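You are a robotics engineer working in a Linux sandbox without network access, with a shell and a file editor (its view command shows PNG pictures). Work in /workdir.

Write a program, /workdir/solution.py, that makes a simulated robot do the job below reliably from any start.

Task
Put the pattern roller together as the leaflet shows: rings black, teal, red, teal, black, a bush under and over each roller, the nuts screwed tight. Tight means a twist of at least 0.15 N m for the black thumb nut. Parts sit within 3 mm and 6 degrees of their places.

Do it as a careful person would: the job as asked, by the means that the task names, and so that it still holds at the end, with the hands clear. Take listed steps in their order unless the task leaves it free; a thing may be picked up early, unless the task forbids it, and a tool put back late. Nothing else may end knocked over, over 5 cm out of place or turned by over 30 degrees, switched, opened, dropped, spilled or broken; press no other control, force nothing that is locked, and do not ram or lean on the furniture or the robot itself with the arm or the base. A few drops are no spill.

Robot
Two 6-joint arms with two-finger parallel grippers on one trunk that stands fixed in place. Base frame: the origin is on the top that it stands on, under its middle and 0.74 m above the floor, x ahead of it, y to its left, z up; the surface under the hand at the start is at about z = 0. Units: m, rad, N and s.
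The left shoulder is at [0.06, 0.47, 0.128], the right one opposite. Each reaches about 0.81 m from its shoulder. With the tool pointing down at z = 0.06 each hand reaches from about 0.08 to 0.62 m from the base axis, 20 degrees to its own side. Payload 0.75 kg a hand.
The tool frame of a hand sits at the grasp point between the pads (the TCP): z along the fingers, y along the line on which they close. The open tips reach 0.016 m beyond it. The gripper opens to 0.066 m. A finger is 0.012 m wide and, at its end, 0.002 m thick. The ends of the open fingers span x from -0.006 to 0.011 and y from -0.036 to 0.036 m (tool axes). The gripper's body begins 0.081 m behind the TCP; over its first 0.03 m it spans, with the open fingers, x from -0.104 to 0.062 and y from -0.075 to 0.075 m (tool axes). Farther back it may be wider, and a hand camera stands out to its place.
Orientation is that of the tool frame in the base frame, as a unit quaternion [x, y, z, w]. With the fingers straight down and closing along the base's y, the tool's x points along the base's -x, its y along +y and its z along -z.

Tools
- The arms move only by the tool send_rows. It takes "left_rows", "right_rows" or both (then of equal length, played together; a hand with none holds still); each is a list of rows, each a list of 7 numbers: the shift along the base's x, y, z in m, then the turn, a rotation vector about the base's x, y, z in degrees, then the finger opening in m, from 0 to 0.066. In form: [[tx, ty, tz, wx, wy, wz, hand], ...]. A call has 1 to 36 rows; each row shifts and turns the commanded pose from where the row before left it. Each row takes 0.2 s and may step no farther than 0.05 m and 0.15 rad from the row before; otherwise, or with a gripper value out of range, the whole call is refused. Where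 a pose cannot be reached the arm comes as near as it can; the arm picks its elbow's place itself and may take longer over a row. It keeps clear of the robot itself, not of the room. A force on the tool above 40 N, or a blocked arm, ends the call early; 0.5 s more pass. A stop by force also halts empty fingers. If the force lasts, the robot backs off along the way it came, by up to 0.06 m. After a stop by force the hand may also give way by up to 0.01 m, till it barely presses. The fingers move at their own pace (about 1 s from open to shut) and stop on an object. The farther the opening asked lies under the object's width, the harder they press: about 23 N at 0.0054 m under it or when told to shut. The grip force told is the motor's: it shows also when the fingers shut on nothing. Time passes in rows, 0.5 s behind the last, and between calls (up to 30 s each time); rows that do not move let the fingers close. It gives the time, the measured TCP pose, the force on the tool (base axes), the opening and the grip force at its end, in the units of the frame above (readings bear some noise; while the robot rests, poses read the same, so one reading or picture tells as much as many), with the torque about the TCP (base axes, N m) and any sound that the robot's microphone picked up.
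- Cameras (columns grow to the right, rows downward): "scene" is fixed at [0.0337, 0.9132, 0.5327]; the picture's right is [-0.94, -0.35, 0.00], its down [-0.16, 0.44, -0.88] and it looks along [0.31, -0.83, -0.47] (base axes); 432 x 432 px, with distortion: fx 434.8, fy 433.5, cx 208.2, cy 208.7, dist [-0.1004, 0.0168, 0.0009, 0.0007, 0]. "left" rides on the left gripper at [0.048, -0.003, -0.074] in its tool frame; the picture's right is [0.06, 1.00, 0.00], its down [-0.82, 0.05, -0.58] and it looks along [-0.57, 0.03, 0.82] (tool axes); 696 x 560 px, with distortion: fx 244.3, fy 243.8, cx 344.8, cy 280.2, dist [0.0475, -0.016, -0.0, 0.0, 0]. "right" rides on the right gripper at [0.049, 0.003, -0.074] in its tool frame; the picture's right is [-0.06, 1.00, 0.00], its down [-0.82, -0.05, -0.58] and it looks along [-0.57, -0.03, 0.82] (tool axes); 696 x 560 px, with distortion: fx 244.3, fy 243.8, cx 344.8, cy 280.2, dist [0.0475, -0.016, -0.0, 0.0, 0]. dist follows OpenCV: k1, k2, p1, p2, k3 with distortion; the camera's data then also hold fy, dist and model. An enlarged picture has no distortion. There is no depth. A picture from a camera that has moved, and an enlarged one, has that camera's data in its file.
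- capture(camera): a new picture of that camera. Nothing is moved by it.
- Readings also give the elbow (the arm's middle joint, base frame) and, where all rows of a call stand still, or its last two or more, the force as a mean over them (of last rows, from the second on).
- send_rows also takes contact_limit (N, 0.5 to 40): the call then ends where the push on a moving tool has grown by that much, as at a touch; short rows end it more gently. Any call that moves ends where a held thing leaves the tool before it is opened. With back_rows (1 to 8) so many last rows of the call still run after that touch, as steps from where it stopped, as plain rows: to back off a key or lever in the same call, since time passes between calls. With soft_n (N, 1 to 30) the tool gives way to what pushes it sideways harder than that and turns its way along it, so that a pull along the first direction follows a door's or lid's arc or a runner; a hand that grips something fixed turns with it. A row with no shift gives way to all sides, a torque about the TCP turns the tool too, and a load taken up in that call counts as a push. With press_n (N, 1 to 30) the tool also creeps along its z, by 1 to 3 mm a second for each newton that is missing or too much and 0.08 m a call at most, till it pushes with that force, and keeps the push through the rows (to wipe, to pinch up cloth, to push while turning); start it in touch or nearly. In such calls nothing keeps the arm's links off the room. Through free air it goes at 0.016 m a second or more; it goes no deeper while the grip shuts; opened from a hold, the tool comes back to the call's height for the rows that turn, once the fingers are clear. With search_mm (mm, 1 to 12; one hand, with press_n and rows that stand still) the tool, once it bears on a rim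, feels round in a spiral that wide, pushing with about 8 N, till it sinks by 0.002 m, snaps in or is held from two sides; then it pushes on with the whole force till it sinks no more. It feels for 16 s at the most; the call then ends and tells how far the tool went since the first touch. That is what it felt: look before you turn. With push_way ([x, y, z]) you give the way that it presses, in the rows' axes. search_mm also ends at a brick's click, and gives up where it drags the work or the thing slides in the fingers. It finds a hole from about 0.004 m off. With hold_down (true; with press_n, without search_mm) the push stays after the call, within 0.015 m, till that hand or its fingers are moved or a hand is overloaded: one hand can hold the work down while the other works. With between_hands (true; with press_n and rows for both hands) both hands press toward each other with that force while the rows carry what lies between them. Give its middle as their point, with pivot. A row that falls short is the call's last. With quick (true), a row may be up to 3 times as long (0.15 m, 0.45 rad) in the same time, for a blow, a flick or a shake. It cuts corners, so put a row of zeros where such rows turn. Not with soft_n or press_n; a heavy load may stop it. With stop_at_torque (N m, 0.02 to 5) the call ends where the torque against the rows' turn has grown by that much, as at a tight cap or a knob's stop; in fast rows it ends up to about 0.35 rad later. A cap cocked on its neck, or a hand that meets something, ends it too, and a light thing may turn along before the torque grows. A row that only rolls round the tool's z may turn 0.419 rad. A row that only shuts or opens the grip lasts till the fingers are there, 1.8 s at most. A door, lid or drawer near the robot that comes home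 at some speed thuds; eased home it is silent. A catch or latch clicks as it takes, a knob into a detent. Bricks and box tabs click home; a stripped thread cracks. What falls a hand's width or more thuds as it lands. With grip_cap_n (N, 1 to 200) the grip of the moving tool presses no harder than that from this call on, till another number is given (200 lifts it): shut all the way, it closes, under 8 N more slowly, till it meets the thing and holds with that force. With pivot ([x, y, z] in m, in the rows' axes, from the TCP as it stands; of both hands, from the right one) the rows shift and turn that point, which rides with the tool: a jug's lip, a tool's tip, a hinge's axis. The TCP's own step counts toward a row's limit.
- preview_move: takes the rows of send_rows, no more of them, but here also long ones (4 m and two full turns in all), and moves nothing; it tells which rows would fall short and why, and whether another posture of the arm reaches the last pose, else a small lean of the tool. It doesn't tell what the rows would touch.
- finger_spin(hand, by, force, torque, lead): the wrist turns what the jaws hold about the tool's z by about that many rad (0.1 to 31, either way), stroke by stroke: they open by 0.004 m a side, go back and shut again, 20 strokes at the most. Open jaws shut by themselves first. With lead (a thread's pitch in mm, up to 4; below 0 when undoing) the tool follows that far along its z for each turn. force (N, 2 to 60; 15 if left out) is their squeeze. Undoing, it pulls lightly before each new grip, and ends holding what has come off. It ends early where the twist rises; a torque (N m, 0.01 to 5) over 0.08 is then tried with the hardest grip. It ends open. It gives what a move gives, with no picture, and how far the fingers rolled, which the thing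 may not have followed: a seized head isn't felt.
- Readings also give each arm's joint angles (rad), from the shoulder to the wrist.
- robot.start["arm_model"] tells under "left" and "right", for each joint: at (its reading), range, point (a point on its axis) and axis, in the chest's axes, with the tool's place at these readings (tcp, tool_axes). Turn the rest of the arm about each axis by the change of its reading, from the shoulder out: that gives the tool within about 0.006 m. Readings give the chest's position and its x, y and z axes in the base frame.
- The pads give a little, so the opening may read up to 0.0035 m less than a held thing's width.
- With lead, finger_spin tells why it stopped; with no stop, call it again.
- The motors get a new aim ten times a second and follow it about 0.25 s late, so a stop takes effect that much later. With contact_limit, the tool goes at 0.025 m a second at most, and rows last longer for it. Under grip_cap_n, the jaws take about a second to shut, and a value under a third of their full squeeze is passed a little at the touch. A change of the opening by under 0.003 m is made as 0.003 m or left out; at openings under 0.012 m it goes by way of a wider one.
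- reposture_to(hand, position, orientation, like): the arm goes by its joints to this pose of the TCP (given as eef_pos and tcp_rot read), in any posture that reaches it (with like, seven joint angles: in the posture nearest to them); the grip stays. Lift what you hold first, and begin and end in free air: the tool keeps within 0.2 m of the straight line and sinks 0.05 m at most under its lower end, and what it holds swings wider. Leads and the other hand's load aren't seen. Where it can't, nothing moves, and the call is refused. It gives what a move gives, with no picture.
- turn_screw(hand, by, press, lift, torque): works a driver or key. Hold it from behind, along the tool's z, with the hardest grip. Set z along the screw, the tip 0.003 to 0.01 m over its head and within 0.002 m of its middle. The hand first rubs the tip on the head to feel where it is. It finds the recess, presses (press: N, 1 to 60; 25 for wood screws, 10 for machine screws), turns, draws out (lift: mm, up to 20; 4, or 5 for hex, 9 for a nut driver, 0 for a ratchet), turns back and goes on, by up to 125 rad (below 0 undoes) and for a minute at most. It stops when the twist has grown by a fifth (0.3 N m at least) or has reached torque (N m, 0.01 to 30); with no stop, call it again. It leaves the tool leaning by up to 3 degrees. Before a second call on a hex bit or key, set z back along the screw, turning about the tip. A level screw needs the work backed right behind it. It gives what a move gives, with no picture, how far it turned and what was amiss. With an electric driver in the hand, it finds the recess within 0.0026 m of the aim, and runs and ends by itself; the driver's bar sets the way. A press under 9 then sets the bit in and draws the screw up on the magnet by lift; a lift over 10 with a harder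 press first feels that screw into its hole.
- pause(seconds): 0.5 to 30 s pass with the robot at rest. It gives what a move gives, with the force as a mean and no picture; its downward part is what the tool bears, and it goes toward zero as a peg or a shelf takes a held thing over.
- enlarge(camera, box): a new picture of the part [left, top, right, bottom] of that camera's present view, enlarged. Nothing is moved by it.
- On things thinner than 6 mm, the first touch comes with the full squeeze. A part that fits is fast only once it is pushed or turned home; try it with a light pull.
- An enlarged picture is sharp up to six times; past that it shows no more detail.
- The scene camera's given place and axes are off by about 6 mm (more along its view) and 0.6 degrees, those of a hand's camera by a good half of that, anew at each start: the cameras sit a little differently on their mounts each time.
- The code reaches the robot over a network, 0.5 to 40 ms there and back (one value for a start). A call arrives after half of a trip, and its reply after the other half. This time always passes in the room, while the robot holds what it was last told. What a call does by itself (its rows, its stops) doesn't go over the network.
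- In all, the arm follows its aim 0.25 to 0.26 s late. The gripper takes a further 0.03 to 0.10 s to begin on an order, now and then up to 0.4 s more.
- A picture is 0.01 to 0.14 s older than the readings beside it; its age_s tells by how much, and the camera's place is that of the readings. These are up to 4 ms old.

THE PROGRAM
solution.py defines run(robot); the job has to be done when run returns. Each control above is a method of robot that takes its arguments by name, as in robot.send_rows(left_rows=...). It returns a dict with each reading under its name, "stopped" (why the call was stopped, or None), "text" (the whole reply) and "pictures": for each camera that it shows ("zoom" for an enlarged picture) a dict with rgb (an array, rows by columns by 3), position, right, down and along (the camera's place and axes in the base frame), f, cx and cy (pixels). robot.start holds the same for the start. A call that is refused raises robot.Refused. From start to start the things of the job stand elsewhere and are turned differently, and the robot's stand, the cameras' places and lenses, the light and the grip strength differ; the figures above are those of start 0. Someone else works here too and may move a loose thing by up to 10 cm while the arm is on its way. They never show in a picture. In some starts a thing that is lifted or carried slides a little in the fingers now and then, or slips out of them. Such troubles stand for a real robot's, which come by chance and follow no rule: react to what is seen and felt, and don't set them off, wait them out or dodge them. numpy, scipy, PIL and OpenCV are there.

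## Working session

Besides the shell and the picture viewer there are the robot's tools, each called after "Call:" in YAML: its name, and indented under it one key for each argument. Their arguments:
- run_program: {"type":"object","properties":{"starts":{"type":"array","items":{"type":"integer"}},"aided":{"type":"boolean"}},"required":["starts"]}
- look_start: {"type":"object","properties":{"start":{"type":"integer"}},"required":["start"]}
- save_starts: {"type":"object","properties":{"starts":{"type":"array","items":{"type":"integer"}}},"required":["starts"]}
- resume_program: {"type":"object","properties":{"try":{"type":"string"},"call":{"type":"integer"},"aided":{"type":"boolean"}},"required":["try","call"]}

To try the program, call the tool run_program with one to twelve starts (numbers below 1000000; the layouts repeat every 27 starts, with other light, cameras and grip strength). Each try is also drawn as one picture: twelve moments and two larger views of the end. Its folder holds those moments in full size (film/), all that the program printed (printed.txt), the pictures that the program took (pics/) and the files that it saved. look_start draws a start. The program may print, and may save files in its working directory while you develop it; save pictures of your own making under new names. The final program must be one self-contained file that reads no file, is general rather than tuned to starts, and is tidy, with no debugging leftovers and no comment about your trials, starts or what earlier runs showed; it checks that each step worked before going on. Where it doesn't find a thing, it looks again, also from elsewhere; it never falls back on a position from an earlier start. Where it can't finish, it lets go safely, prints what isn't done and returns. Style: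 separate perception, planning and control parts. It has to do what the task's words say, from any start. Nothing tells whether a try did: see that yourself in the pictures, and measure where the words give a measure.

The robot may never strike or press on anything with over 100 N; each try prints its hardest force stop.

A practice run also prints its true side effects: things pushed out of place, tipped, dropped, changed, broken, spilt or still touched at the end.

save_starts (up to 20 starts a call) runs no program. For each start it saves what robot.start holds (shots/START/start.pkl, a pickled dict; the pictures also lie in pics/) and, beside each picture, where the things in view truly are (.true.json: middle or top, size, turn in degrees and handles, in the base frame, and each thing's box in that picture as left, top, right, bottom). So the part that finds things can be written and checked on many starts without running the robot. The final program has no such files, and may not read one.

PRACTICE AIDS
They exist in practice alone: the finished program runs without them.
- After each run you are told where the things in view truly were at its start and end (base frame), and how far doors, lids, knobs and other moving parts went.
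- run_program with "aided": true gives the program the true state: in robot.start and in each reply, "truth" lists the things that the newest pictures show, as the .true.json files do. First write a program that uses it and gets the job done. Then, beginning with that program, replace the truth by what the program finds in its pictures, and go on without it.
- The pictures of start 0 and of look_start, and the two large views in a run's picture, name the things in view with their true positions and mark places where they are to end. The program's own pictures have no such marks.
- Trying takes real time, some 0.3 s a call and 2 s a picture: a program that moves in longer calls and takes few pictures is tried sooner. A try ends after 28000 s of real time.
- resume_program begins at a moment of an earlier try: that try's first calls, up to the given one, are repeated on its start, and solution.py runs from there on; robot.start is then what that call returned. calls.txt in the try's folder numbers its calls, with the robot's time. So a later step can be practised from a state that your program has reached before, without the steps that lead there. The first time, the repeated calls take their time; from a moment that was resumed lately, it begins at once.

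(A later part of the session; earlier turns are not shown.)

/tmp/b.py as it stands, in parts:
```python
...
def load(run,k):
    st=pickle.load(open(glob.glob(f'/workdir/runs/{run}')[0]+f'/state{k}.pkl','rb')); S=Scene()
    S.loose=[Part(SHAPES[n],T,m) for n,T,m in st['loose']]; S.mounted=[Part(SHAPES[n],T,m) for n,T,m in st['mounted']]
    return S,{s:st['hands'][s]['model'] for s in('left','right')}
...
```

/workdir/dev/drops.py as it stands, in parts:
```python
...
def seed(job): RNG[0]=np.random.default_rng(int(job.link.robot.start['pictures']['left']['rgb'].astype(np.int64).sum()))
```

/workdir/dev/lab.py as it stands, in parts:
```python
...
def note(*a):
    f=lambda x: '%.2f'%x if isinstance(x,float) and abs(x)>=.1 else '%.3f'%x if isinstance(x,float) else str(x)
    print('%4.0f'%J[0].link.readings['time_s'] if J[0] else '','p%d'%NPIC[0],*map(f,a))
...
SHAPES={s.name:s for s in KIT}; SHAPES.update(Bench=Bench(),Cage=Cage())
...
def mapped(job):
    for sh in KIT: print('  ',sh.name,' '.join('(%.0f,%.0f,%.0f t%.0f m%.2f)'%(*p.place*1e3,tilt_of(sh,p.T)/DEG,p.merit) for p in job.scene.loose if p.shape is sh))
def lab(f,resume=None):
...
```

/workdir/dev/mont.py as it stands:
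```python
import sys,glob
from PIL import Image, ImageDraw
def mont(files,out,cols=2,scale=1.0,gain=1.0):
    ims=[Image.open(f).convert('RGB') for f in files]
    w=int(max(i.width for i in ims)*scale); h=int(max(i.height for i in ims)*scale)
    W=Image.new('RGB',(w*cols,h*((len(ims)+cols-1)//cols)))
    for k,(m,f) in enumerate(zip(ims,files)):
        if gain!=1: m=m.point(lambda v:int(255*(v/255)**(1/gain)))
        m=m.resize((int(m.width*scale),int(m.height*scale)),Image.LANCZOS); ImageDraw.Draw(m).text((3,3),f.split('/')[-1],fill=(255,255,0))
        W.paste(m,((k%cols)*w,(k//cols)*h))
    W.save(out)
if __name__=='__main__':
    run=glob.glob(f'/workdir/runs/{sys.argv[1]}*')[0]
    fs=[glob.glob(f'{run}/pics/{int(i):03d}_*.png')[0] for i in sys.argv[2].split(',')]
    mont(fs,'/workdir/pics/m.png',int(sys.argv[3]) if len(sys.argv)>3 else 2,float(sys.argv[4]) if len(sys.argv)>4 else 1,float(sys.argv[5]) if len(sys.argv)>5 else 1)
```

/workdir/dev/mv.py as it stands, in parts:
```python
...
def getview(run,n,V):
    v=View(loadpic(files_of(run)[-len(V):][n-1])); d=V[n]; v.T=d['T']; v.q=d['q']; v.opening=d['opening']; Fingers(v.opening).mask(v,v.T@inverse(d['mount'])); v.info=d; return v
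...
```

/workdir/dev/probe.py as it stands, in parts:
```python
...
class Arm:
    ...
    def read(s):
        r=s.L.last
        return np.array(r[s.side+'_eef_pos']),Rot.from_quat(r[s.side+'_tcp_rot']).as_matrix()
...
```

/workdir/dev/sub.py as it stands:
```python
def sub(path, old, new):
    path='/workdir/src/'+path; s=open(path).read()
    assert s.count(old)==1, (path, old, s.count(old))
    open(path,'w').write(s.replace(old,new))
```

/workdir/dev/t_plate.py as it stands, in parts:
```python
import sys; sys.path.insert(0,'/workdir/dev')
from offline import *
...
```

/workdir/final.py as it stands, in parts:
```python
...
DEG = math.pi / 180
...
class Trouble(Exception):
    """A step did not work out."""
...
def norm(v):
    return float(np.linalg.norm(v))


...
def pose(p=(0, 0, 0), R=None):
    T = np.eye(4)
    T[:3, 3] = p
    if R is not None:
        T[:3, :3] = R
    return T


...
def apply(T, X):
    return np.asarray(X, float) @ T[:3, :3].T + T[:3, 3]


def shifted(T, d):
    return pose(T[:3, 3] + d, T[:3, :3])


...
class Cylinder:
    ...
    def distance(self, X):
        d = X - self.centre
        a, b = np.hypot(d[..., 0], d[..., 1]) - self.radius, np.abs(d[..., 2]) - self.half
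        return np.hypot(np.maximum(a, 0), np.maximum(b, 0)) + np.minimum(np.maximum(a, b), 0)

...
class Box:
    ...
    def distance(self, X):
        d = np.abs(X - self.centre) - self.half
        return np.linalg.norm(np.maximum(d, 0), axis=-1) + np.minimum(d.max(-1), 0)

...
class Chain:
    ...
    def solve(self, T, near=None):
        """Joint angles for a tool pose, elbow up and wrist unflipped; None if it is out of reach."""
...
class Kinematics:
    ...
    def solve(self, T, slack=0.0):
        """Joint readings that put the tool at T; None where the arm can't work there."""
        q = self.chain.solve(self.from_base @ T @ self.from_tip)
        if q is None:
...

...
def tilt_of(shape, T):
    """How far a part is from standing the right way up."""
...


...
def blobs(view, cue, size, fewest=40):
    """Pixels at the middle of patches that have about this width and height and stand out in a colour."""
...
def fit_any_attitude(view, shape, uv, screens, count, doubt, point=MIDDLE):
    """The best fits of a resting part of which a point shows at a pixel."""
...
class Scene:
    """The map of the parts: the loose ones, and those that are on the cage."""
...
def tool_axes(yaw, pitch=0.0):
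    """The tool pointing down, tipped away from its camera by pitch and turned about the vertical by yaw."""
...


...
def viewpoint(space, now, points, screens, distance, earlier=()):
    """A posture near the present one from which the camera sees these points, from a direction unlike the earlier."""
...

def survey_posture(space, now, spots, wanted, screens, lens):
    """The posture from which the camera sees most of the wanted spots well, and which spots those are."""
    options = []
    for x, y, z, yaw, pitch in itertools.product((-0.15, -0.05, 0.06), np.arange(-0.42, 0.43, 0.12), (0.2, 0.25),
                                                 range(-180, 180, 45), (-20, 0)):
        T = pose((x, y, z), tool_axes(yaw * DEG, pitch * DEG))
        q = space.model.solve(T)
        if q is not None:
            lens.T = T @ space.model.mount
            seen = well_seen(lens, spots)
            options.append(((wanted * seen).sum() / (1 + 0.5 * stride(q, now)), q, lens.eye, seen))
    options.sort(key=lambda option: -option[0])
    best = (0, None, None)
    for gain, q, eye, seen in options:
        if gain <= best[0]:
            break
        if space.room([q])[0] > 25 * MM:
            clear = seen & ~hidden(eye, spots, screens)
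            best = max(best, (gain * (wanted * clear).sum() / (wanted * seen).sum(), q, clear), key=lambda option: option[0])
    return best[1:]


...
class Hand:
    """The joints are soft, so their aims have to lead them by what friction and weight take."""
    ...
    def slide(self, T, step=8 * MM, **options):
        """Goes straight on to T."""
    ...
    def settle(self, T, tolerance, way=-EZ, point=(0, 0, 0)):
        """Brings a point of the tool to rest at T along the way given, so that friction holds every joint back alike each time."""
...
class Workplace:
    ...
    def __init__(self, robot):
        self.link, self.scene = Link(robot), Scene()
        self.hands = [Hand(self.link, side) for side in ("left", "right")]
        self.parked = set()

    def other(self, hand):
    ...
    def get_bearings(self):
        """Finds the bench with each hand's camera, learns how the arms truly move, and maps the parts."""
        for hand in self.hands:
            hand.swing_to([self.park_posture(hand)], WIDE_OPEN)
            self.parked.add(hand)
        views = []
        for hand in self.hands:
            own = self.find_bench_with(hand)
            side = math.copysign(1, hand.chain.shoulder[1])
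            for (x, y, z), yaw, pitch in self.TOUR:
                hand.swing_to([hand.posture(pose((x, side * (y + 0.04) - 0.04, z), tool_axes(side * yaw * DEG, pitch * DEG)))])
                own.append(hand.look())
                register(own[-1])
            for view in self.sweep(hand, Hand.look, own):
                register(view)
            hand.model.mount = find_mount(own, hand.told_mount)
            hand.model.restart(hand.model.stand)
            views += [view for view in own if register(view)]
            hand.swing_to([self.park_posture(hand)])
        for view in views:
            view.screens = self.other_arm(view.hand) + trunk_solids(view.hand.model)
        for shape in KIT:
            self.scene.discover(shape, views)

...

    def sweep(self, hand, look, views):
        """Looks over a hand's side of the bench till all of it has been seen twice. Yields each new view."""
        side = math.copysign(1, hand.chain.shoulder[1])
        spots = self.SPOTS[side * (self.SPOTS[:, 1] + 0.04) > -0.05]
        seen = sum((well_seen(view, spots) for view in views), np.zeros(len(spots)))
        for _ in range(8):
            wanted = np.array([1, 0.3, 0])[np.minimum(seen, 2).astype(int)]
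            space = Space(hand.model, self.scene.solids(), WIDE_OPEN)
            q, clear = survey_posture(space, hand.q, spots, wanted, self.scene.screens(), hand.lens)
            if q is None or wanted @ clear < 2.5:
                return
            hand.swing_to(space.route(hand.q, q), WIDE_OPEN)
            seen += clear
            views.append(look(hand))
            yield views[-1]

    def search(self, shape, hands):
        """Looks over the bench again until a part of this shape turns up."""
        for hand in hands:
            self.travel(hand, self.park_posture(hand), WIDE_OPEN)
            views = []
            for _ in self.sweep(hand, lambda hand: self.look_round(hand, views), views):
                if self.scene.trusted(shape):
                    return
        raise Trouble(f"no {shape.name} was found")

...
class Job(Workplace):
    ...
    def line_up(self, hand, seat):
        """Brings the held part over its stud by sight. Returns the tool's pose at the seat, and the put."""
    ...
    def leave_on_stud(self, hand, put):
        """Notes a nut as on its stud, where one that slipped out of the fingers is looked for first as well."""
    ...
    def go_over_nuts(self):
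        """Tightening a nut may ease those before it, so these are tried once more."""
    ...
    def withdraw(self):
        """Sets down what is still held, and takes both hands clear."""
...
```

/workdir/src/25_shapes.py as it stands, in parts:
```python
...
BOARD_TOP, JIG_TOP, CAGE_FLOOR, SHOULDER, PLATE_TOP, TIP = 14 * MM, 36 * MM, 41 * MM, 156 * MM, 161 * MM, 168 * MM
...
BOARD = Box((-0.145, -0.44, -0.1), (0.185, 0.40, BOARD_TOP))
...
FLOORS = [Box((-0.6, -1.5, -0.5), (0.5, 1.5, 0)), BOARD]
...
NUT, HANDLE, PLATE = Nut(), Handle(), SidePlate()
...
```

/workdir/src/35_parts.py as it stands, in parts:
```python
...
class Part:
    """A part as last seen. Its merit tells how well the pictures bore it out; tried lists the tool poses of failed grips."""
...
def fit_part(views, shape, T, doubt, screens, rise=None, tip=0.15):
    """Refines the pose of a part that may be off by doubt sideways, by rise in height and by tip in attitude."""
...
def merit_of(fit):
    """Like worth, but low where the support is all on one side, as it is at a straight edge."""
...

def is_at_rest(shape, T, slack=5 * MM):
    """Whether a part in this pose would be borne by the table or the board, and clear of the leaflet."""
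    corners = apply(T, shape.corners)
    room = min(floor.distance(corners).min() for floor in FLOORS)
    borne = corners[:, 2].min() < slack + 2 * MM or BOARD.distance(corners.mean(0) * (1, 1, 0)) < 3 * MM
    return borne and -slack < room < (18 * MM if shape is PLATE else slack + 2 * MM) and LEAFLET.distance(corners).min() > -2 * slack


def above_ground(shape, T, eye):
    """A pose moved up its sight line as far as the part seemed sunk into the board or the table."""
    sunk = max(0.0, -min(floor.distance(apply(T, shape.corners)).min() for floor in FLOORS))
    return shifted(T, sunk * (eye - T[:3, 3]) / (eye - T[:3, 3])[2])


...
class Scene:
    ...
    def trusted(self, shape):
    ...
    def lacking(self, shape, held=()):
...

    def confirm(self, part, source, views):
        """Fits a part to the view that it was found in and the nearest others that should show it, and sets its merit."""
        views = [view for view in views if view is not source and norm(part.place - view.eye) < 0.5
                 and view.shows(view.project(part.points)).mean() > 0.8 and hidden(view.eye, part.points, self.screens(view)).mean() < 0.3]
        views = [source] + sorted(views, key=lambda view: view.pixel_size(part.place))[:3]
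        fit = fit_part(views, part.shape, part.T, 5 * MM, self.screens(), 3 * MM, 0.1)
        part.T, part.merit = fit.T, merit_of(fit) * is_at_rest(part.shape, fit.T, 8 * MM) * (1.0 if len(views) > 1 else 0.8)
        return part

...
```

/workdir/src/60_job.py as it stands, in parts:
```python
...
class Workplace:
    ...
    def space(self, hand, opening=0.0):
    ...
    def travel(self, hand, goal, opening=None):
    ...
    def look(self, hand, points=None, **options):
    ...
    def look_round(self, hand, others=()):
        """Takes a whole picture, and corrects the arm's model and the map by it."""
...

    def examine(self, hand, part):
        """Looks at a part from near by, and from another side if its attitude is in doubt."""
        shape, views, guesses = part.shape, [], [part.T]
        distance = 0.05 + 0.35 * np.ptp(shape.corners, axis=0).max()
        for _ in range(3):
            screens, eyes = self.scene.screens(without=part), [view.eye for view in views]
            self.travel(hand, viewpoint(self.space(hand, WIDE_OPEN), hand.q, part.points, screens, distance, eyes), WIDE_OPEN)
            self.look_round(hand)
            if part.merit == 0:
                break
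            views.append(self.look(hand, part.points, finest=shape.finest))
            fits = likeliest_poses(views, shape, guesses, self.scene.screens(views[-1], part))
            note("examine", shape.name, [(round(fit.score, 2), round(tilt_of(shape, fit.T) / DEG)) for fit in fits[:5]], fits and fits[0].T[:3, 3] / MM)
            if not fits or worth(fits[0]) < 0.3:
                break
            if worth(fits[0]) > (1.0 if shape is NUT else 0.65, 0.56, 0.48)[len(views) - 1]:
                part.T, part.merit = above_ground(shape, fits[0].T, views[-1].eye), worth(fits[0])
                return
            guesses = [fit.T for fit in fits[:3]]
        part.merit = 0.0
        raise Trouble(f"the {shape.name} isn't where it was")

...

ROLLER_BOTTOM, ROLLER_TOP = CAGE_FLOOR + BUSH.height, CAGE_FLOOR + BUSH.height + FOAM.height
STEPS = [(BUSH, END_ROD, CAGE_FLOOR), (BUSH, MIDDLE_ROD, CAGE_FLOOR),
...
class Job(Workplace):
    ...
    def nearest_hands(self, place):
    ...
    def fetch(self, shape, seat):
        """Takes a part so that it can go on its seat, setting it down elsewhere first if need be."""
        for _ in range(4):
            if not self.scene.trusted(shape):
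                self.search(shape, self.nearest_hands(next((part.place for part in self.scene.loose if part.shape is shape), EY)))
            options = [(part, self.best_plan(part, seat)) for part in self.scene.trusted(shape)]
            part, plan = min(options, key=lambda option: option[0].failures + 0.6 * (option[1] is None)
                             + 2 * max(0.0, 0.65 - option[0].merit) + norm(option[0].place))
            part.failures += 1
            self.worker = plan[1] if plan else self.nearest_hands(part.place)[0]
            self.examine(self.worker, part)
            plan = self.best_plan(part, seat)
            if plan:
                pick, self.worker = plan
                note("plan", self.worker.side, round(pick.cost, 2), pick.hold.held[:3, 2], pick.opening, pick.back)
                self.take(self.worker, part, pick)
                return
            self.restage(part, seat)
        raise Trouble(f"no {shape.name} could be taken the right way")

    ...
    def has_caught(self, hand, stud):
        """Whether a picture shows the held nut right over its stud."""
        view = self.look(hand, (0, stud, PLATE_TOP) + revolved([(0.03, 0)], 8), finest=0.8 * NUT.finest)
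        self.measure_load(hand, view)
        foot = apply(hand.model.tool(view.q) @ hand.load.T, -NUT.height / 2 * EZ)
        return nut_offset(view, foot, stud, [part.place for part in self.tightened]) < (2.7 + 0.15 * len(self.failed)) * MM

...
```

```bash
cd /workdir; cat >> dev/nutstat2.py <<'EOF'
print()
ok=[r for r in rows if r[-1] in('ok','LOST','REFUSED') and int(r[0][:3])>=34 and r[2] and r[3] and r[5] is not None]
print(len(ok))
f=lambda r: r[5]+0.4*np.hypot(*r[2][:2])+0.5*abs(r[1][2]-7.6)
for r in sorted(ok,key=lambda r:-f(r))[:28]: print('%.1f'%f(r),r[0],'onz',r[1][2],'stxy %.1f'%np.hypot(*r[2][:2]),'stz',r[2][2],'sc',r[4],'off',r[5],r[6])
print(np.round(np.percentile([r[5] for r in ok if r[-1]=='ok'],(10,30,50,70,80,90,95,100)),2))
EOF
python dev/nutstat2.py | sed -n '/^$/,$p'; grep -n -A22 "on stud \[ 0.6 -0.1  8.9" runs/040_start41/out.txt | cut -c1-170
```

```text
82
6.3 035_start177 onz 8.8 stxy 3.7 stz 10.3 sc 0.66 off 4.22 REFUSED
5.7 035_start181 onz 9.7 stxy 3.0 stz 9.0 sc 0.77 off 3.47 REFUSED
5.5 041_start42 onz 8.8 stxy 3.6 stz 11.2 sc 0.61 off 3.45 REFUSED
5.1 035_start181 onz 9.5 stxy 3.8 stz 12.2 sc 0.55 off 2.66 LOST
4.8 040_start41 onz 8.9 stxy 3.7 stz 11.9 sc 0.56 off 2.71 LOST
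4.8 041_start50 onz 8.8 stxy 4.3 stz 10.7 sc 0.44 off 2.53 LOST
4.0 040_start45 onz 10.6 stxy 2.0 stz 12.1 sc 0.62 off 1.69 ok
4.0 040_start44 onz 9.6 stxy 4.4 stz 11.6 sc 0.56 off 1.24 ok
4.0 035_start173 onz 8.5 stxy 4.1 stz 12.2 sc 0.71 off 1.88 ok
3.8 035_start181 onz 8.9 stxy 3.5 stz 11.0 sc 0.63 off 1.72 ok
3.7 035_start174 onz 8.2 stxy 2.1 stz 12.3 sc 0.42 off 2.54 ok
3.5 041_start50 onz 8.6 stxy 3.4 stz 5.0 sc 0.43 off 1.64 LOST
3.4 035_start181 onz 9.1 stxy 4.2 stz 9.3 sc 0.72 off 0.95 ok
3.3 040_start43 onz 8.3 stxy 2.5 stz 10.1 sc 0.71 off 1.98 ok
3.3 035_start177 onz 8.3 stxy 3.4 stz 9.3 sc 0.65 off 1.62 ok
3.2 035_start175 onz 9.3 stxy 4.2 stz 12.0 sc 0.77 off 0.69 ok
3.2 041_start50 onz 6.9 stxy 2.4 stz 9.1 sc 0.67 off 1.9 ok
3.2 041_start50 onz 7.1 stxy 2.8 stz 8.7 sc 0.08 off 1.81 REFUSED
3.1 041_start57 onz 8.3 stxy 1.6 stz 10.6 sc 0.55 off 2.12 ok
3.1 035_start183 onz 7.4 stxy 3.4 stz 9.7 sc 0.68 off 1.64 ok
3.1 040_start45 onz 8.3 stxy 1.9 stz 8.0 sc 0.68 off 1.98 ok
3.0 035_start185 onz 7.6 stxy 3.7 stz 6.1 sc 0.58 off 1.51 ok
2.9 035_start186 onz 8.1 stxy 2.0 stz 11.9 sc 0.7 off 1.89 ok
2.9 035_start171 onz 8.3 stxy 3.7 stz 12.8 sc 0.52 off 1.12 ok
2.9 035_start182 onz 7.8 stxy 3.4 stz 10.9 sc 0.73 off 1.48 ok
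2.9 040_start53 onz 8.5 stxy 2.2 stz 10.7 sc 0.76 off 1.57 ok
2.9 040_start40 onz 6.7 stxy 2.6 stz 7.7 sc 0.69 off 1.41 ok
2.9 040_start41 onz 7.9 stxy 1.4 stz 8.8 sc 0.73 off 2.18 ok
[0.69 1.01 1.41 1.68 1.81 1.98 2.16 2.54]
410:1227 p191 on stud [ 0.6 -0.1  8.9] -2.50
411-1232 p191 started [ 3.4  1.5 11.9]
412-1232 p192 held 0.57 128 [-0. -0. -0.] [0.8 0.1 0.1]
413-1232 p192 offset 0.56 2.71 [(0.56, array([0.5, 2.5, 2.6])), (0.5, array([0.6, 1.3, 2.7]))]
414-1240 p192 settled 0 0.91 1.61
415-1241 p192 at nut 0 -1.11 [ 0.  -0.2 -1.1]
416-1246 p192 turned 0 0.12 [0] 2.80 21.20 [-1.5  0.1  9.1]
417-1255 p192 settled 1 0.83 -0.19
418-1256 p192 at nut 0 0.79 [-0.8  0.5  0.8]
419-1258 p192 turned 1 0.12 [0] -2.80 0.000 [-0.2  0.9  9.4]
420-thumb nut, end rod: the fingers missed the thumb nut
421-1262 p194 nut again 0.21 114 [ 0.  -0.5  6.2]
422-thumb nut, end rod: the thumb nut isn't on its stud
423-1272 p196 examine thumb nut [(0.58, 0), (0.55, 2), (0.43, 137), (0.43, 141), (0.38, 79)] [ 183.4 -365.2   28.6]
424-1277 p198 examine thumb nut [(0.68, 0), (0.68, 0), (0.68, 0), (0.43, 99), (0.39, 105)] [ 181.5 -364.7   26.7]
425-1277 p198 restage right (0, 0.0) True [-120.  -40.   30.] 0.060 [-0.2  0.  -1. ]
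426-1281 p199 before 0.59 110 [ 0.4 -0.1  0.3] [ 0.1  0.5 -4. ]
427-1283 p199 settled 0 0.60 -0.30
428-1284 p199 at part [ 1.1 -0.4  0.3]
429-1285 p199 grip 22.90 33.00
430-1286 p200 held 0.73 68 [-0.2 -0.   1. ] [ 0.4  0.  -0. ]
431-1293 p202 held 0.81 68 [-0.2 -0.   0.5] [ 0.3 -0.4 -0. ]
432-1296 p202 settled 0 1.41 -0.82
```

```bash
cd /workdir; sed -n 1,45p src/25_shapes.py; python - <<'EOF'
import sys; sys.path.insert(0,'/workdir/dev')
from sub import sub
sub('60_job.py','< (2.7 + 0.15 * len(self.failed)) * MM','< (2.2 + 0.1 * len(self.failed)) * MM')
sub('35_parts.py','''def is_at_rest(shape, T, slack=5 * MM):
    """Whether a part in this pose would be borne by the table or the board, and clear of the leaflet."""
    corners = apply(T, shape.corners)
    room = min(floor.distance(corners).min() for floor in FLOORS)
''','''def is_stranded(shape, T):
    """Whether a loose part is a nut up on the cage."""
    return shape is NUT and T[2, 3] > PLATE_TOP


def room_under(shape, T):
    """How far a loose part in this pose is from what could bear it."""
    return min(floor.distance(apply(T, shape.corners)).min() for floor in ([CAGE_ROOF] if is_stranded(shape, T) else FLOORS))


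def is_at_rest(shape, T, slack=5 * MM):
    """Whether a part in this pose would be borne, and clear of the leaflet."""
    corners, room = apply(T, shape.corners), room_under(shape, T)
''')
sub('35_parts.py','''    """A pose moved up its sight line as far as the part seemed sunk into the board or the table."""
    sunk = max(0.0, -min(floor.distance(apply(T, shape.corners)).min() for floor in FLOORS))
''','''    """A pose moved up its sight line as far as the part seemed sunk into what bears it."""
    sunk = max(0.0, -room_under(shape, T))
''')
sub('35_parts.py','''    def confirm(self, part, source, views):''','''    def discover_stranded(self, view):
        """Adds a nut that stands on the side plate beside the studs."""
        places = [(x, y, PLATE_TOP + NUT.height / 2) for x in (-0.012, 0, 0.012) for y in np.arange(-0.066, 0.07, 0.012)]
        nuts, screens = [part for part in self.loose + self.mounted if part.shape is NUT], self.screens(view)
        fits = [fit_part([view], NUT, pose(place), 5 * MM, screens, 1.5 * MM, tip=0.03) for place in places]
        fits = [fit for fit in fits if is_at_rest(NUT, fit.T) and all(norm(fit.T[:3, 3] - nut.place) > 0.7 * NUT.width for nut in nuts)]
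        best = max(fits, key=merit_of, default=None)
        note("stranded", best and (round(merit_of(best), 2), best.count, best.T[:3, 3] / MM))
        if best and merit_of(best) >= self.TRUSTED:
            self.loose.append(Part(NUT, best.T, merit_of(best)))

    def confirm(self, part, source, views):''')
sub('60_job.py','''    def examine(self, hand, part):''','''    def search_cage_roof(self, hand):
        """Looks for a nut that has come to stand on the side plate."""
        points = apply(pose((0, 0, TIP)), PLATE.corners)
        self.travel(hand, viewpoint(self.space(hand, WIDE_OPEN), hand.q, points, [], 0.06), WIDE_OPEN)
        self.look_round(hand)
        self.scene.discover_stranded(self.look(hand, points, finest=NUT.finest))

    def examine(self, hand, part):''')
sub('60_job.py','''        for _ in range(4):
            if not self.scene.trusted(shape):''','''        if shape is NUT and self.scene.lacking(NUT) > 0:
            with contextlib.suppress(Trouble):
                self.search_cage_roof(self.nearest_hands(CAGE_ROOF.centre)[0])
        for _ in range(4):
            if not self.scene.trusted(shape):''')
sub('60_job.py','''            part, plan = min(options, key=lambda option: option[0].failures + 0.6 * (option[1] is None)
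                             + 2 * max(0.0, 0.65 - option[0].merit) + norm(option[0].place))
''','''            part, plan = min(options, key=lambda option: trouble_with(option[0]) + 0.6 * (option[1] is None))
''')
sub('60_job.py','''ROLLER_BOTTOM, ROLLER_TOP =''','''def trouble_with(part):
    """Ranks the parts of a kind: one that is in the way comes first, then those that are near, well seen and haven't failed."""
    return part.failures + 2 * max(0.0, 0.65 - part.merit) + norm(part.place) - 2 * is_stranded(part.shape, part.T)


ROLLER_BOTTOM, ROLLER_TOP =''')
EOF
grep -n -B2 -A28 "^class CageTop" src/25_shapes.py
```

```text
# ======================================================================================
# Perception: what the things look like
# ======================================================================================
# The world frame has its origin on the table under the cage's middle rod, with y toward the end rod.
# A shape lists its edges as an eye sees them, a sample every so many pixels (spacing). The edges of a
# pale one may vanish in a burnt-out picture. A part is looked at with pixels no smaller than finest.

PITCH = 53.25 * MM
BOARD_TOP, JIG_TOP, CAGE_FLOOR, SHOULDER, PLATE_TOP, TIP = 14 * MM, 36 * MM, 41 * MM, 156 * MM, 161 * MM, 168 * MM
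END_ROD, MIDDLE_ROD, POST = PITCH, 0.0, -PITCH
BOARD = Box((-0.145, -0.44, -0.1), (0.185, 0.40, BOARD_TOP))
JIG = Box((-0.036, -0.09, BOARD_TOP), (0.036, 0.09, JIG_TOP))
SQUARE_POST = Box((-5.65 * MM, POST - 5.65 * MM, CAGE_FLOOR), (5.65 * MM, POST + 5.65 * MM, SHOULDER))
RODS = [Cylinder(4 * MM, CAGE_FLOOR, SHOULDER, 0, y) for y in (END_ROD, MIDDLE_ROD)]
STUDS = [Cylinder(3 * MM, SHOULDER, TIP, 0, y) for y in (END_ROD, MIDDLE_ROD, POST)]
POSTS = [SQUARE_POST, *RODS, *STUDS]
HANDLE_PEG = Box((-0.072, -0.2635, BOARD_TOP), (-0.058, -0.2495, 0.055))
FIXTURES = [JIG, Box((-0.02, -0.073, JIG_TOP), (0.02, 0.073, CAGE_FLOOR)), HANDLE_PEG,
            *[Box((0.096, y - 5 * MM, 0), (0.153, y + 5 * MM, 0.026)) for y in (-0.0345, 0.0345)]]
FLOORS = [Box((-0.6, -1.5, -0.5), (0.5, 1.5, 0)), BOARD]
LEAFLET = Placed(Box((0, -0.235, 0), (0.3, 0.215, 0.32)), pose((0.2, 0, 0), about_y(29.5 * DEG)))
SURROUNDINGS = [Box((0.39, -1.5, 0), (0.9, 1.5, 1)), Box((0.21, -0.235, 0), (0.5, 0.215, 0.02)), LEAFLET,
                Box((-0.025, -0.56, 0), (0.065, -0.506, 0.03)), Box((-0.3, -1.2, 0), (0.4, -0.56, 0.1)),
                Box((-0.3, 0.58, 0), (0.4, 1.2, 0.1))]
PLATE_STORE = np.array([0.125, 0, 28.5 * MM])
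WORK_AREA = Box((-0.26, -0.54, -1), (0.3, 0.54, 1))


def slab_outline(eye, z0, z1, cue, step):
    """Outline of a side plate that lies between two levels."""
    near, far = (z1, z0) if eye[2] > (z0 + z1) / 2 else (z0, z1)
    rows = stadium(PITCH, 19.8 * MM, near, cue, step)
    rows[((eye - rows[:, :3]) * rows[:, 6:9]).sum(1) > 0, 2] = far
    return rows


def stud_edges(eye, y, foot, step):
    """Edges of the part of a stud that stands out above a level."""
    bearing, half = facing(eye, 0, y, 3 * MM)
    return np.vstack([limbs(eye, 2.9 * MM, foot + 1 * MM, TIP - 1 * MM, ANY, step, 0, y), arc(np.array([0, y, TIP]), 2 * MM, ANY, step),
                      arc(np.array([0, y, TIP - 1 * MM]), 2.9 * MM, ANY, step, bearing + half, 2 * math.pi - 2 * half)])


76-
77-
78:class CageTop:
79-    """The side plate on the cage, with nuts at these places and these studs bare."""
80-
81-    spacing, contrast, pale = 2.5, 0.1, False
82-
83-    def __init__(self, nuts, studs):
84-        self.nuts, self.studs = nuts, studs
85-        self.solids = [Placed(Cylinder(11 * MM, -10 * MM, 1 * MM), pose(place)) for place in nuts]
86-
87-    def edges(self, eye, step):
88-        rows = [slab_outline(eye, SHOULDER, PLATE_TOP, BLUE, step)] + [stud_edges(eye, y, PLATE_TOP, step / 2) for y in self.studs]
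89-        return np.vstack(rows + [NUT.edges(eye - place, step) + np.r_[place, np.zeros(9)] for place in self.nuts])
90-
91-
92-class Fingers:
93-    """The two fingers in the tool frame. Their corners are given as x, y beyond the pad, z in mm."""
94-
95-    spacing, contrast, pale, solids = 5, 0.15, False, []
96-    TIP_NEAR, TIP_FAR, TIP_OUT = (8.15, -0.1, 16), (-1.74, -0.1, 16), (8.15, 1.6, 16)
97-    ROOT_FAR, ROOT_OUT = (-20.7, 5.17, -35), (16.1, 19.7, -25)
98-    BLADE = [TIP_NEAR, TIP_FAR, TIP_OUT, ROOT_OUT, ROOT_FAR, (-28, 7, -55), (16, 7, -45)]
99-    BASE = [ROOT_OUT, (19, 31, -36), (27, 33, -46), (28, 42, -66), (28, 7, -66), (-28, 7, -55), (-28, 7, -78), (-28, 42, -78)]
100-
101-    def __init__(self, opening):
102-        self.opening = opening
103-
104-    def corners(self, corners, side):
105-        return (np.array(corners) * MM + EY * self.opening / 2) * (1, side, 1)
106-
```

```bash
cd /workdir; python - <<'EOF'
import sys; sys.path.insert(0,'/workdir/dev')
from sub import sub
sub('25_shapes.py','''FLOORS = [Box((-0.6, -1.5, -0.5), (0.5, 1.5, 0)), BOARD]
''','''FLOORS = [Box((-0.6, -1.5, -0.5), (0.5, 1.5, 0)), BOARD]
CAGE_ROOF = Box((-0.02, -0.073, CAGE_FLOOR), (0.02, 0.073, PLATE_TOP))
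''')
EOF
cat > dev/t_strand.py <<'EOF'
import sys; sys.path.insert(0,'/workdir/dev')
from mv import *
def test(run,ns,step):
    run=glob.glob('/workdir/runs/'+run)[0]; V,F=pickle.load(open(run+'/views.pkl','rb')); st=pickle.load(open(run+f'/state{step}.pkl','rb'))
    for n in ns:
        S=Scene(); S.mounted=[Part(SHAPES[a],T,m) for a,T,m in st['mounted']]
        v=getview(run,n,V); v.screens=[]; t=time.time(); print(run[-11:],n,end=' '); S.discover_stranded(v); print('   %.1fs'%(time.time()-t),len(S.loose))
test('041_start50',[164,183,184],12); test('041_start50',[202,231,232],13)
for s in (38,42,57,62):
    L=open(f'/workdir/runs/041_start{s}/out.txt').read().split('\n')
    for k in (12,13,14):
        l=[x for x in L if f' step {k} ' in x][0]; test(f'041_start{s}',[int(l.split()[1][1:])],k)
EOF
python dev/t_strand.py
```

```text
041_start50 164  p0 stranded (np.float64(0.13), 102, array([ -7.7, -39.6, 170.8]))
   0.5s 0
041_start50 183  p0 stranded (np.float64(0.79), 47, array([-12.9,  21. , 172. ]))
   0.3s 1
041_start50 184  p0 stranded (np.float64(0.67), 97, array([-13.2,  20.7, 172.6]))
   0.5s 1
041_start50 202  p0 stranded (np.float64(0.32), 25, array([ 11.1,  41.7, 171. ]))
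   0.5s 0
041_start50 231  p0 stranded (np.float64(0.82), 76, array([-10.4,  20.4, 173. ]))
   0.4s 1
041_start50 232  p0 stranded (np.float64(0.67), 114, array([-10.3,  20.5, 173.5]))
   0.4s 1
041_start38 132  p0 stranded (np.float64(0.14), 86, array([ -8.7,   8.1, 171.3]))
   0.5s 0
041_start38 142  p0 stranded (np.float64(0.27), 22, array([ 11.7, -40.3, 171. ]))
   0.5s 0
041_start38 183  p0 stranded (np.float64(0.21), 37, array([  2.4, -31.3, 171.4]))
   0.6s 0
041_start42 147  p0 stranded (np.float64(0.13), 70, array([ -2.2, -51.6, 170.4]))
   0.5s 0
041_start42 168  p0 stranded (np.float64(0.29), 36, array([  8.6, -49.3, 171.6]))
   0.4s 0
041_start42 237  p0 stranded (np.float64(0.24), 78, array([ -1.6,  18.2, 170.5]))
   0.6s 0
041_start57 131  p0 stranded (np.float64(0.13), 74, array([  0.3,  57.8, 172.9]))
   0.5s 0
041_start57 155  p0 stranded (np.float64(0.13), 37, array([  6.3, -51.7, 170.7]))
   0.4s 0
041_start57 173  p0 stranded (np.float64(0.15), 56, array([-11.6, -15.3, 170.8]))
   0.4s 0
041_start62 180  p0 stranded (np.float64(0.13), 83, array([-10.2,  16. , 170.3]))
   0.5s 0
041_start62 226  p0 stranded (np.float64(0.13), 135, array([ -8.4, -59.2, 171.8]))
   0.4s 0
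041_start62 238  p0 stranded (np.float64(0.21), 39, array([  2.8, -31.6, 171.3]))
   0.5s 0
```

```bash
cd /workdir; cat dev/nut_stub.py; cat dev/plate_stub.py; cat dev/t_handle.py; awk '/1149 p181 DROP/{f=1} f' runs/041_start46/out.txt | head -5
```

```text
import sys; sys.path.insert(0,'/workdir/dev')
from lab import *
def main(job):
    job.get_bearings(); mapped(job)
    for p in list(job.scene.loose):
        if p.shape is NUT and tilt_of(NUT,p.T)<20*DEG and p.place[2]>.019: job.scene.loose.remove(p); job.scene.mounted.append(p)
    pickle.dump(state(job),open('state0.pkl','wb')); note('step 0 call',state(job)['calls'])
    try:
        while len(job.scene.mounted)<3:
            for job.attempt in range(3):
                try:
                    h=job.holder() or job.fetch(NUT,stud_seat(NUT,POST,PLATE_TOP)); note('GOT',h.side,inverse(h.load.T)[:3,2]); p=h.load; job.set_aside(h)
                    job.scene.loose.remove(p); job.scene.mounted.append(p); break
                except Trouble as t: print(t); job.recover()
            else: break
    finally: job.withdraw()
run=lab(main)
import sys; sys.path.insert(0,'/workdir/dev')
from drops import *
def main(job):
    seed(job); job.get_bearings(); mapped(job); left=[2]
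    def want(part):
        left[0]-=part.shape is PLATE; return part.shape is PLATE and left[0]>=0
    WANT[0]=want; REACH[:]=0.03,0.22
    try:
        for part in [p for p in job.scene.loose if abs(p.place[0])<.17 and abs(p.place[1])<.2 and p.shape not in (PLATE,HANDLE,NUT)]:
            with contextlib.suppress(Trouble):
                job.examine(job.nearest_hands(part.place)[0],part)
                spots=np.array([(x,y,.03) for y in (.36,-.39,.3,-.33,.24) for x in (.1,0,-.1)]); spots=[s for s in spots if min(o.distance(s) for o in job.scene.solids())>.05]
                for spot,hand in itertools.product(spots,job.hands):
                    seat=board_seat(part.shape,spot,UPRIGHT); pick=job.plan(hand,part,seat) if spot[1]*hand.chain.shoulder[1]>0 else None
                    if pick: job.take(hand,part,pick); job.put_down(hand,[seat]); break
            job.recover()
        for sh,stud,b in STEPS[:11]: job.scene.mounted.append(Part(sh,stud_seat(sh,stud,b).poses[0][0]))
        job.do(STEPS[11:12])
    finally: job.withdraw()
run=lab(main)
import sys; sys.path.insert(0,'/workdir/dev')
from mv import *
run=sorted(glob.glob(f'/workdir/runs/{sys.argv[1]}*'))[0]; V,F=pickle.load(open(run+'/views.pkl','rb')); st=pickle.load(open(run+'/state_end.pkl','rb')); prev=[]; fs=[]
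for n in map(int,sys.argv[2].split(',')):
    S=Scene(); S.mounted=[Part(SHAPES[a],T,m) for a,T,m in st['mounted']]; S.loose=[Part(SHAPES[a],T,m) for a,T,m in st['loose'] if m>.6]
    v=getview(run,n,V); v.screens=[]; t0=time.time(); S.discover(HANDLE,[v],prev); prev.append(v)
    print(n,len(blobs(v,YELLOW,HANDLE.GRIP_SIZE)),[(np.round(p.place/MM),round(p.merit,2),round(tilt_of(HANDLE,p.T)/DEG)) for p in S.trusted(HANDLE)],'%.1fs'%(time.time()-t0))
    img=(255*(v.rgb/255)**.7).astype(np.uint8)
    for uv in blobs(v,YELLOW,HANDLE.GRIP_SIZE): cv2.circle(img,tuple(map(int,uv)),4,(255,0,0),-1)
    for p in S.trusted(HANDLE): img=draw(v,as_seen(HANDLE,p.T),p.T,img)
    fs.append(f'/tmp/o/h{n}.png'); Image.fromarray(img).save(fs[-1])
mont(fs,'/workdir/pics/m%s.png'%sys.argv[3],3,.7)
1149 p181 DROP handle 0.030 [-166.  -118.1   75. ] 0.000
handle, square post: the left arm was held up: test drop
handle, square post: no handle was found
handle, square post: no handle was found
handle, square post: no handle was found
```

```bash
cd /workdir; python dev/t_handle.py 041_start46 182,183,184,185,186,187 a; cat > dev/strand_stub.py <<'EOF'
"dev only: leaves nuts on the side plate beside their studs, to practise the recovery"
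import sys; sys.path.insert(0,'/workdir/dev')
from drops import *
LEFT={}
_sn=Job.start_nut
def start_nut(s,hand,seat):
    if LEFT.setdefault(seat.stud,1)>0:
        LEFT[seat.stud]-=1; T,put=s.line_up(hand,seat); r=RNG[0]
        way=1 if seat.stud==POST else -1 if seat.stud==END_ROD else r.choice((-1,1))
        off=np.array([r.uniform(-.011,.011),way*r.uniform(.016,.024),0])
        hand.settle(shifted(T,off+seat.hover*EZ),1*MM); hand.slide(shifted(T,off+3*MM*EZ),3*MM); note('STRAND',off/MM,seat.stud/MM)
        s.leave_on_stud(hand,put); raise Trouble('test stranding')
    return _sn(s,hand,seat)
Job.start_nut=start_nut
def main(job):
    seed(job); job.get_bearings(); mapped(job)
    try: job.do(STEPS[11:]); job.go_over_nuts()
    finally: job.withdraw()
run=lab(main)
EOF
```

```text
182 4 [] 1.3s
183 4 [] 1.4s
184 7 [(array([-211., -136.,   15.]), np.float64(0.44), 85)] 2.0s
185 1 [] 1.4s
186 7 [] 2.1s
187 4 [] 0.8s
```

View /workdir/pics/ma.png

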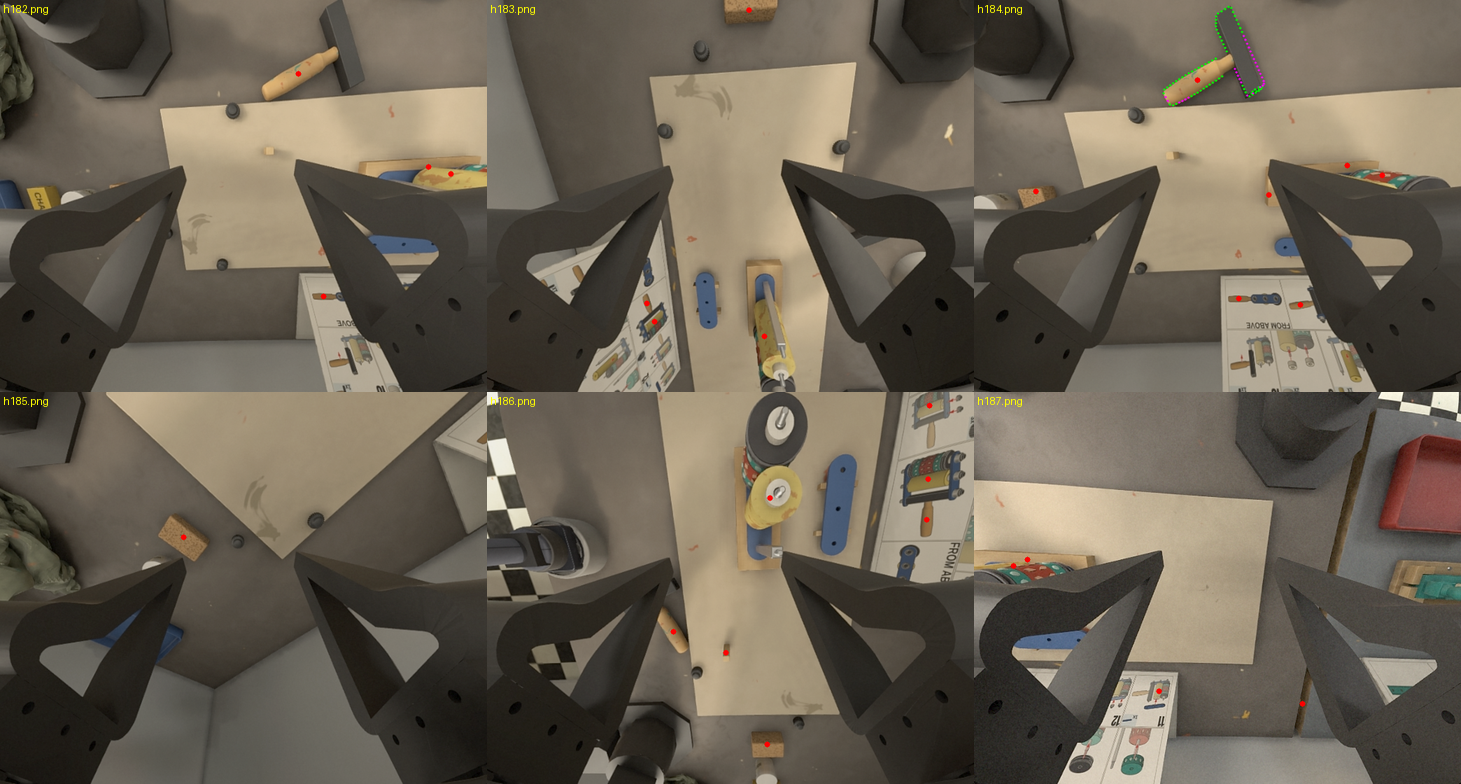

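```bash
cd /workdir; awk '/== handle/{f=1} f' runs/041_start46/out.txt | grep -E "examine|before|DROP|plan|restage" | cut -c1-150; cat > dev/t_h2.py <<'EOF'
import sys; sys.path.insert(0,'/workdir/dev')
from mv import *
run='/workdir/runs/041_start46'; V,F=pickle.load(open(run+'/views.pkl','rb')); st=pickle.load(open(run+'/state_end.pkl','rb'))
vs={n:getview(run,n,V) for n in (182,184)}
for n,v in vs.items():
    v.screens=[]
for n,v in vs.items():
    S=Scene(); S.mounted=[Part(SHAPES[a],T,m) for a,T,m in st['mounted']]
    for uv in blobs(v,YELLOW,HANDLE.GRIP_SIZE):
        fits=fit_any_attitude(v,HANDLE,uv,S.screens(v),4,9*MM,HANDLE.GRIP_MIDDLE)
        for f in fits[:3]:
            p=S.confirm(Part(HANDLE,f.T),v,list(vs.values()))
            print(n,uv,round(f.score,2),round(f.weakest,2),f.count,round(merit_of(f),2),f.T[:3,3]/MM,round(tilt_of(HANDLE,f.T)/DEG),'conf',round(p.merit,2))
EOF
python dev/t_h2.py
```

```text
 772 p124 examine handle [(0.63, 15)] [-162.1 -156.6   60.2]
 778 p126 examine handle [(0.7, 14)] [-161.9 -156.5   59.7]
 778 p126 plan right 0.28 [-0.5  0.  -0.9] 0.036 0.037
 785 p127 before 0.68 447 [ 0.3 -0.1 -0.8] [ 0.5 -0.2  0.3]
 801 p128 DROP handle 0.048 [-152.1 -154.3  191.9] 0.000
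 841 p135 examine handle [(0.71, 90)] [-243.1 -193.1   10.5]
 841 p135 plan right 0.71 [ 0.8  0.  -0.6] 0.036 0.037
 849 p136 before 0.62 367 [0.6 0.5 1. ] [ 1.7  0.6 -0.3]
 858 p137 DROP handle 0.057 [-203.1 -164.7  118.4] 0.000
 896 p143 examine handle [(0.38, 88)] [-249.  -173.5   16.2]
 900 p145 examine handle [(0.62, 87)] [-248.9 -175.9   12.3]
 900 p145 plan left 0.63 [ 0.6  0.  -0.8] 0.036 0.037
 908 p146 before 0.50 404 [ 0.9  0.3 -0.5] [ 1.4 -0.3 -1.2]
 918 p147 DROP handle 0.081 [-158.8 -129.4  118.4] 0.000
 951 p153 examine handle [(0.74, 90)] [-211.1 -152.5   12.8]
 951 p153 plan left 0.78 [ 0.9  0.  -0.5] 0.036 0.030
 958 p154 before 0.61 343 [-0.5 -0.2  0.1] [ 0.4  0.6 -0. ]
 974 p155 DROP handle 0.067 [-163.2 -137.5  142.6] 0.000
1015 p162 examine handle [(0.68, 90)] [-209.2 -147.4   11.3]
1015 p162 plan right 0.80 [ 0.9  0.  -0.5] 0.036 0.030
1024 p163 before 0.63 322 [-2.3 -1.  -0.7] [ 0.9  0.6 -0.1]
1034 p164 DROP handle 0.040 [-167.7 -128.6  106.1] 0.000
1123 p177 examine handle [(0.63, 90)] [-210.1 -140.6   11.5]
1128 p179 examine handle [(0.64, 90)] [-209.4 -140.7   12.3]
1128 p179 plan left 0.81 [ 0.9  0.  -0.5] 0.036 0.030
1138 p180 before 0.61 349 [-0.2  0.  -0.1] [-0.1  0.5 -0.2]
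1149 p181 DROP handle 0.030 [-166.  -118.1   75. ] 0.000
182 [426.3 105.6] 0.33 0.08 102 0.25 [-199.8 -141.4   57.1] 9 conf 0.22
182 [426.3 105.6] 0.29 0.04 133 0.2 [-172.7 -167.8  111. ] 48 conf 0.14
182 [426.3 105.6] 0.25 0.04 128 0.18 [-156.1 -156.7   84.3] 33 conf 0.14
182 [612.4 238.8] 0.5 0.03 26 0.34 [-28.9  71.6  72.1] 20 conf 0.28
182 [612.4 238.8] 0.36 0.04 67 0.25 [-30.9 -75.8  72.4] 12 conf 0.21
182 [612.4 238.8] 0.33 0.04 21 0.23 [ 17.4 -60.3  28. ] 89 conf 0.22
182 [644.5 248.7] 0.39 0.05 14 0.24 [ 18.3 -16.4  28.2] 89 conf 0.27
182 [644.5 248.7] 0.24 0.07 21 0.19 [-11.5 -42.7  72.1] 18 conf 0.14
182 [644.5 248.7] 0.26 0.16 12 0.18 [ 15.3 110.1  72.3] 13 conf 0.14
184 [ 88.8 273.2] 0.38 0.03 34 0.26 [  -8.4 -460.5   14.4] 87 conf 0.21
184 [ 88.8 273.2] 0.25 0.09 27 0.2 [ -10.5 -586.6   58.1] 16 conf 0.17
184 [ 88.8 273.2] 0.2 0.09 33 0.17 [ -29.8 -580.9   58.1] 18 conf 0.13
184 [319.7 114.8] 0.5 0.11 100 0.37 [-211.8 -133.    14.7] 87 conf 0.32
184 [319.7 114.8] 0.5 0.28 98 0.45 [-212.4 -134.8   14.7] 85 conf 0.44
184 [319.7 114.8] 0.34 0.15 113 0.29 [-193.3 -136.2   58.4] 18 conf 0.2
184 [533.2 236.3] 0.43 0.1 35 0.32 [-30.5 -45.8  72.1] 18 conf 0.25
184 [533.2 236.3] 0.24 0.02 34 0.16 [-25.6 -34.2  28.2] 89 conf 0.13
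184 [533.2 236.3] 0.21 0.02 35 0.15 [-25.5 123.6  28.1] 90 conf 0.12
184 [421.5 278.1] 0.28 0.09 55 0.23 [ 85.8 -78.1  72. ] 17 conf 0.18
184 [421.5 278.1] 0.18 0.02 49 0.12 [ 91.  -74.7  28. ] 89 conf 0.1
184 [421.5 278.1] 0.15 0.06 63 0.12 [ 83.1 -98.1  72.2] 21 conf 0.11
184 [583.7 250.4] 0.29 0.2 25 0.27 [-12.8  10.4  72.1] 17 conf 0.3
184 [583.7 250.4] 0.29 0.14 10 0.16 [ 49.3 168.8  28.2] 89 conf 0.0
184 [583.7 250.4] 0.18 0.11 42 0.16 [-33.8  14.   72. ] 18 conf 0.13
```

```bash
cd /workdir; python - <<'EOF'
import sys; sys.path.insert(0,'/workdir/dev')
from sub import sub
sub('40_plan.py','''def survey_posture(space, now, spots, wanted, screens, lens):
    """The posture from which the camera sees most of the wanted spots well, and which spots those are."""
''','''def survey_posture(space, now, spots, wanted, screens, lens, offset):
    """The posture from which the camera sees most of the wanted spots well, and which spots those are.
    offset shifts and turns the poses to choose from."""
''')
sub('40_plan.py','''        T = pose((x, y, z), tool_axes(yaw * DEG, pitch * DEG))
        q = space.model.solve(T)
        if q is not None:
            lens.T''','''        T = pose(offset[:3] + (x, y, z), tool_axes(offset[3] + yaw * DEG, pitch * DEG))
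        q = space.model.solve(T)
        if q is not None:
            lens.T''')
sub('60_job.py','''        self.parked = set()
''','''        self.parked, self.chance = set(), np.random.default_rng(0)
''')
sub('60_job.py','for view in self.sweep(hand, Hand.look, own):','for view in self.sweep(hand, Hand.look, own, np.zeros(4)):')
sub('60_job.py','def sweep(self, hand, look, views):','def sweep(self, hand, look, views, offset):')
sub('60_job.py','self.scene.screens(), hand.lens)','self.scene.screens(), hand.lens, offset)')
sub('60_job.py','''        """Looks over the bench again until a part of this shape turns up."""''','''        """Looks over the bench again, from other places each time, until a part of this shape turns up."""''')
sub('60_job.py','''            views = []
            for _ in self.sweep(hand, lambda hand: self.look_round(hand, views), views):''','''            views, offset = [], self.chance.uniform((-0.04, -0.06, -0.03, -0.4), (0.04, 0.06, 0, 0.4))
            for _ in self.sweep(hand, lambda hand: self.look_round(hand, views), views, offset):''')
EOF
python dev/build.py final.py; cp dev/strand_stub.py solution.py
```

```text
lines 2581 longest 146
```

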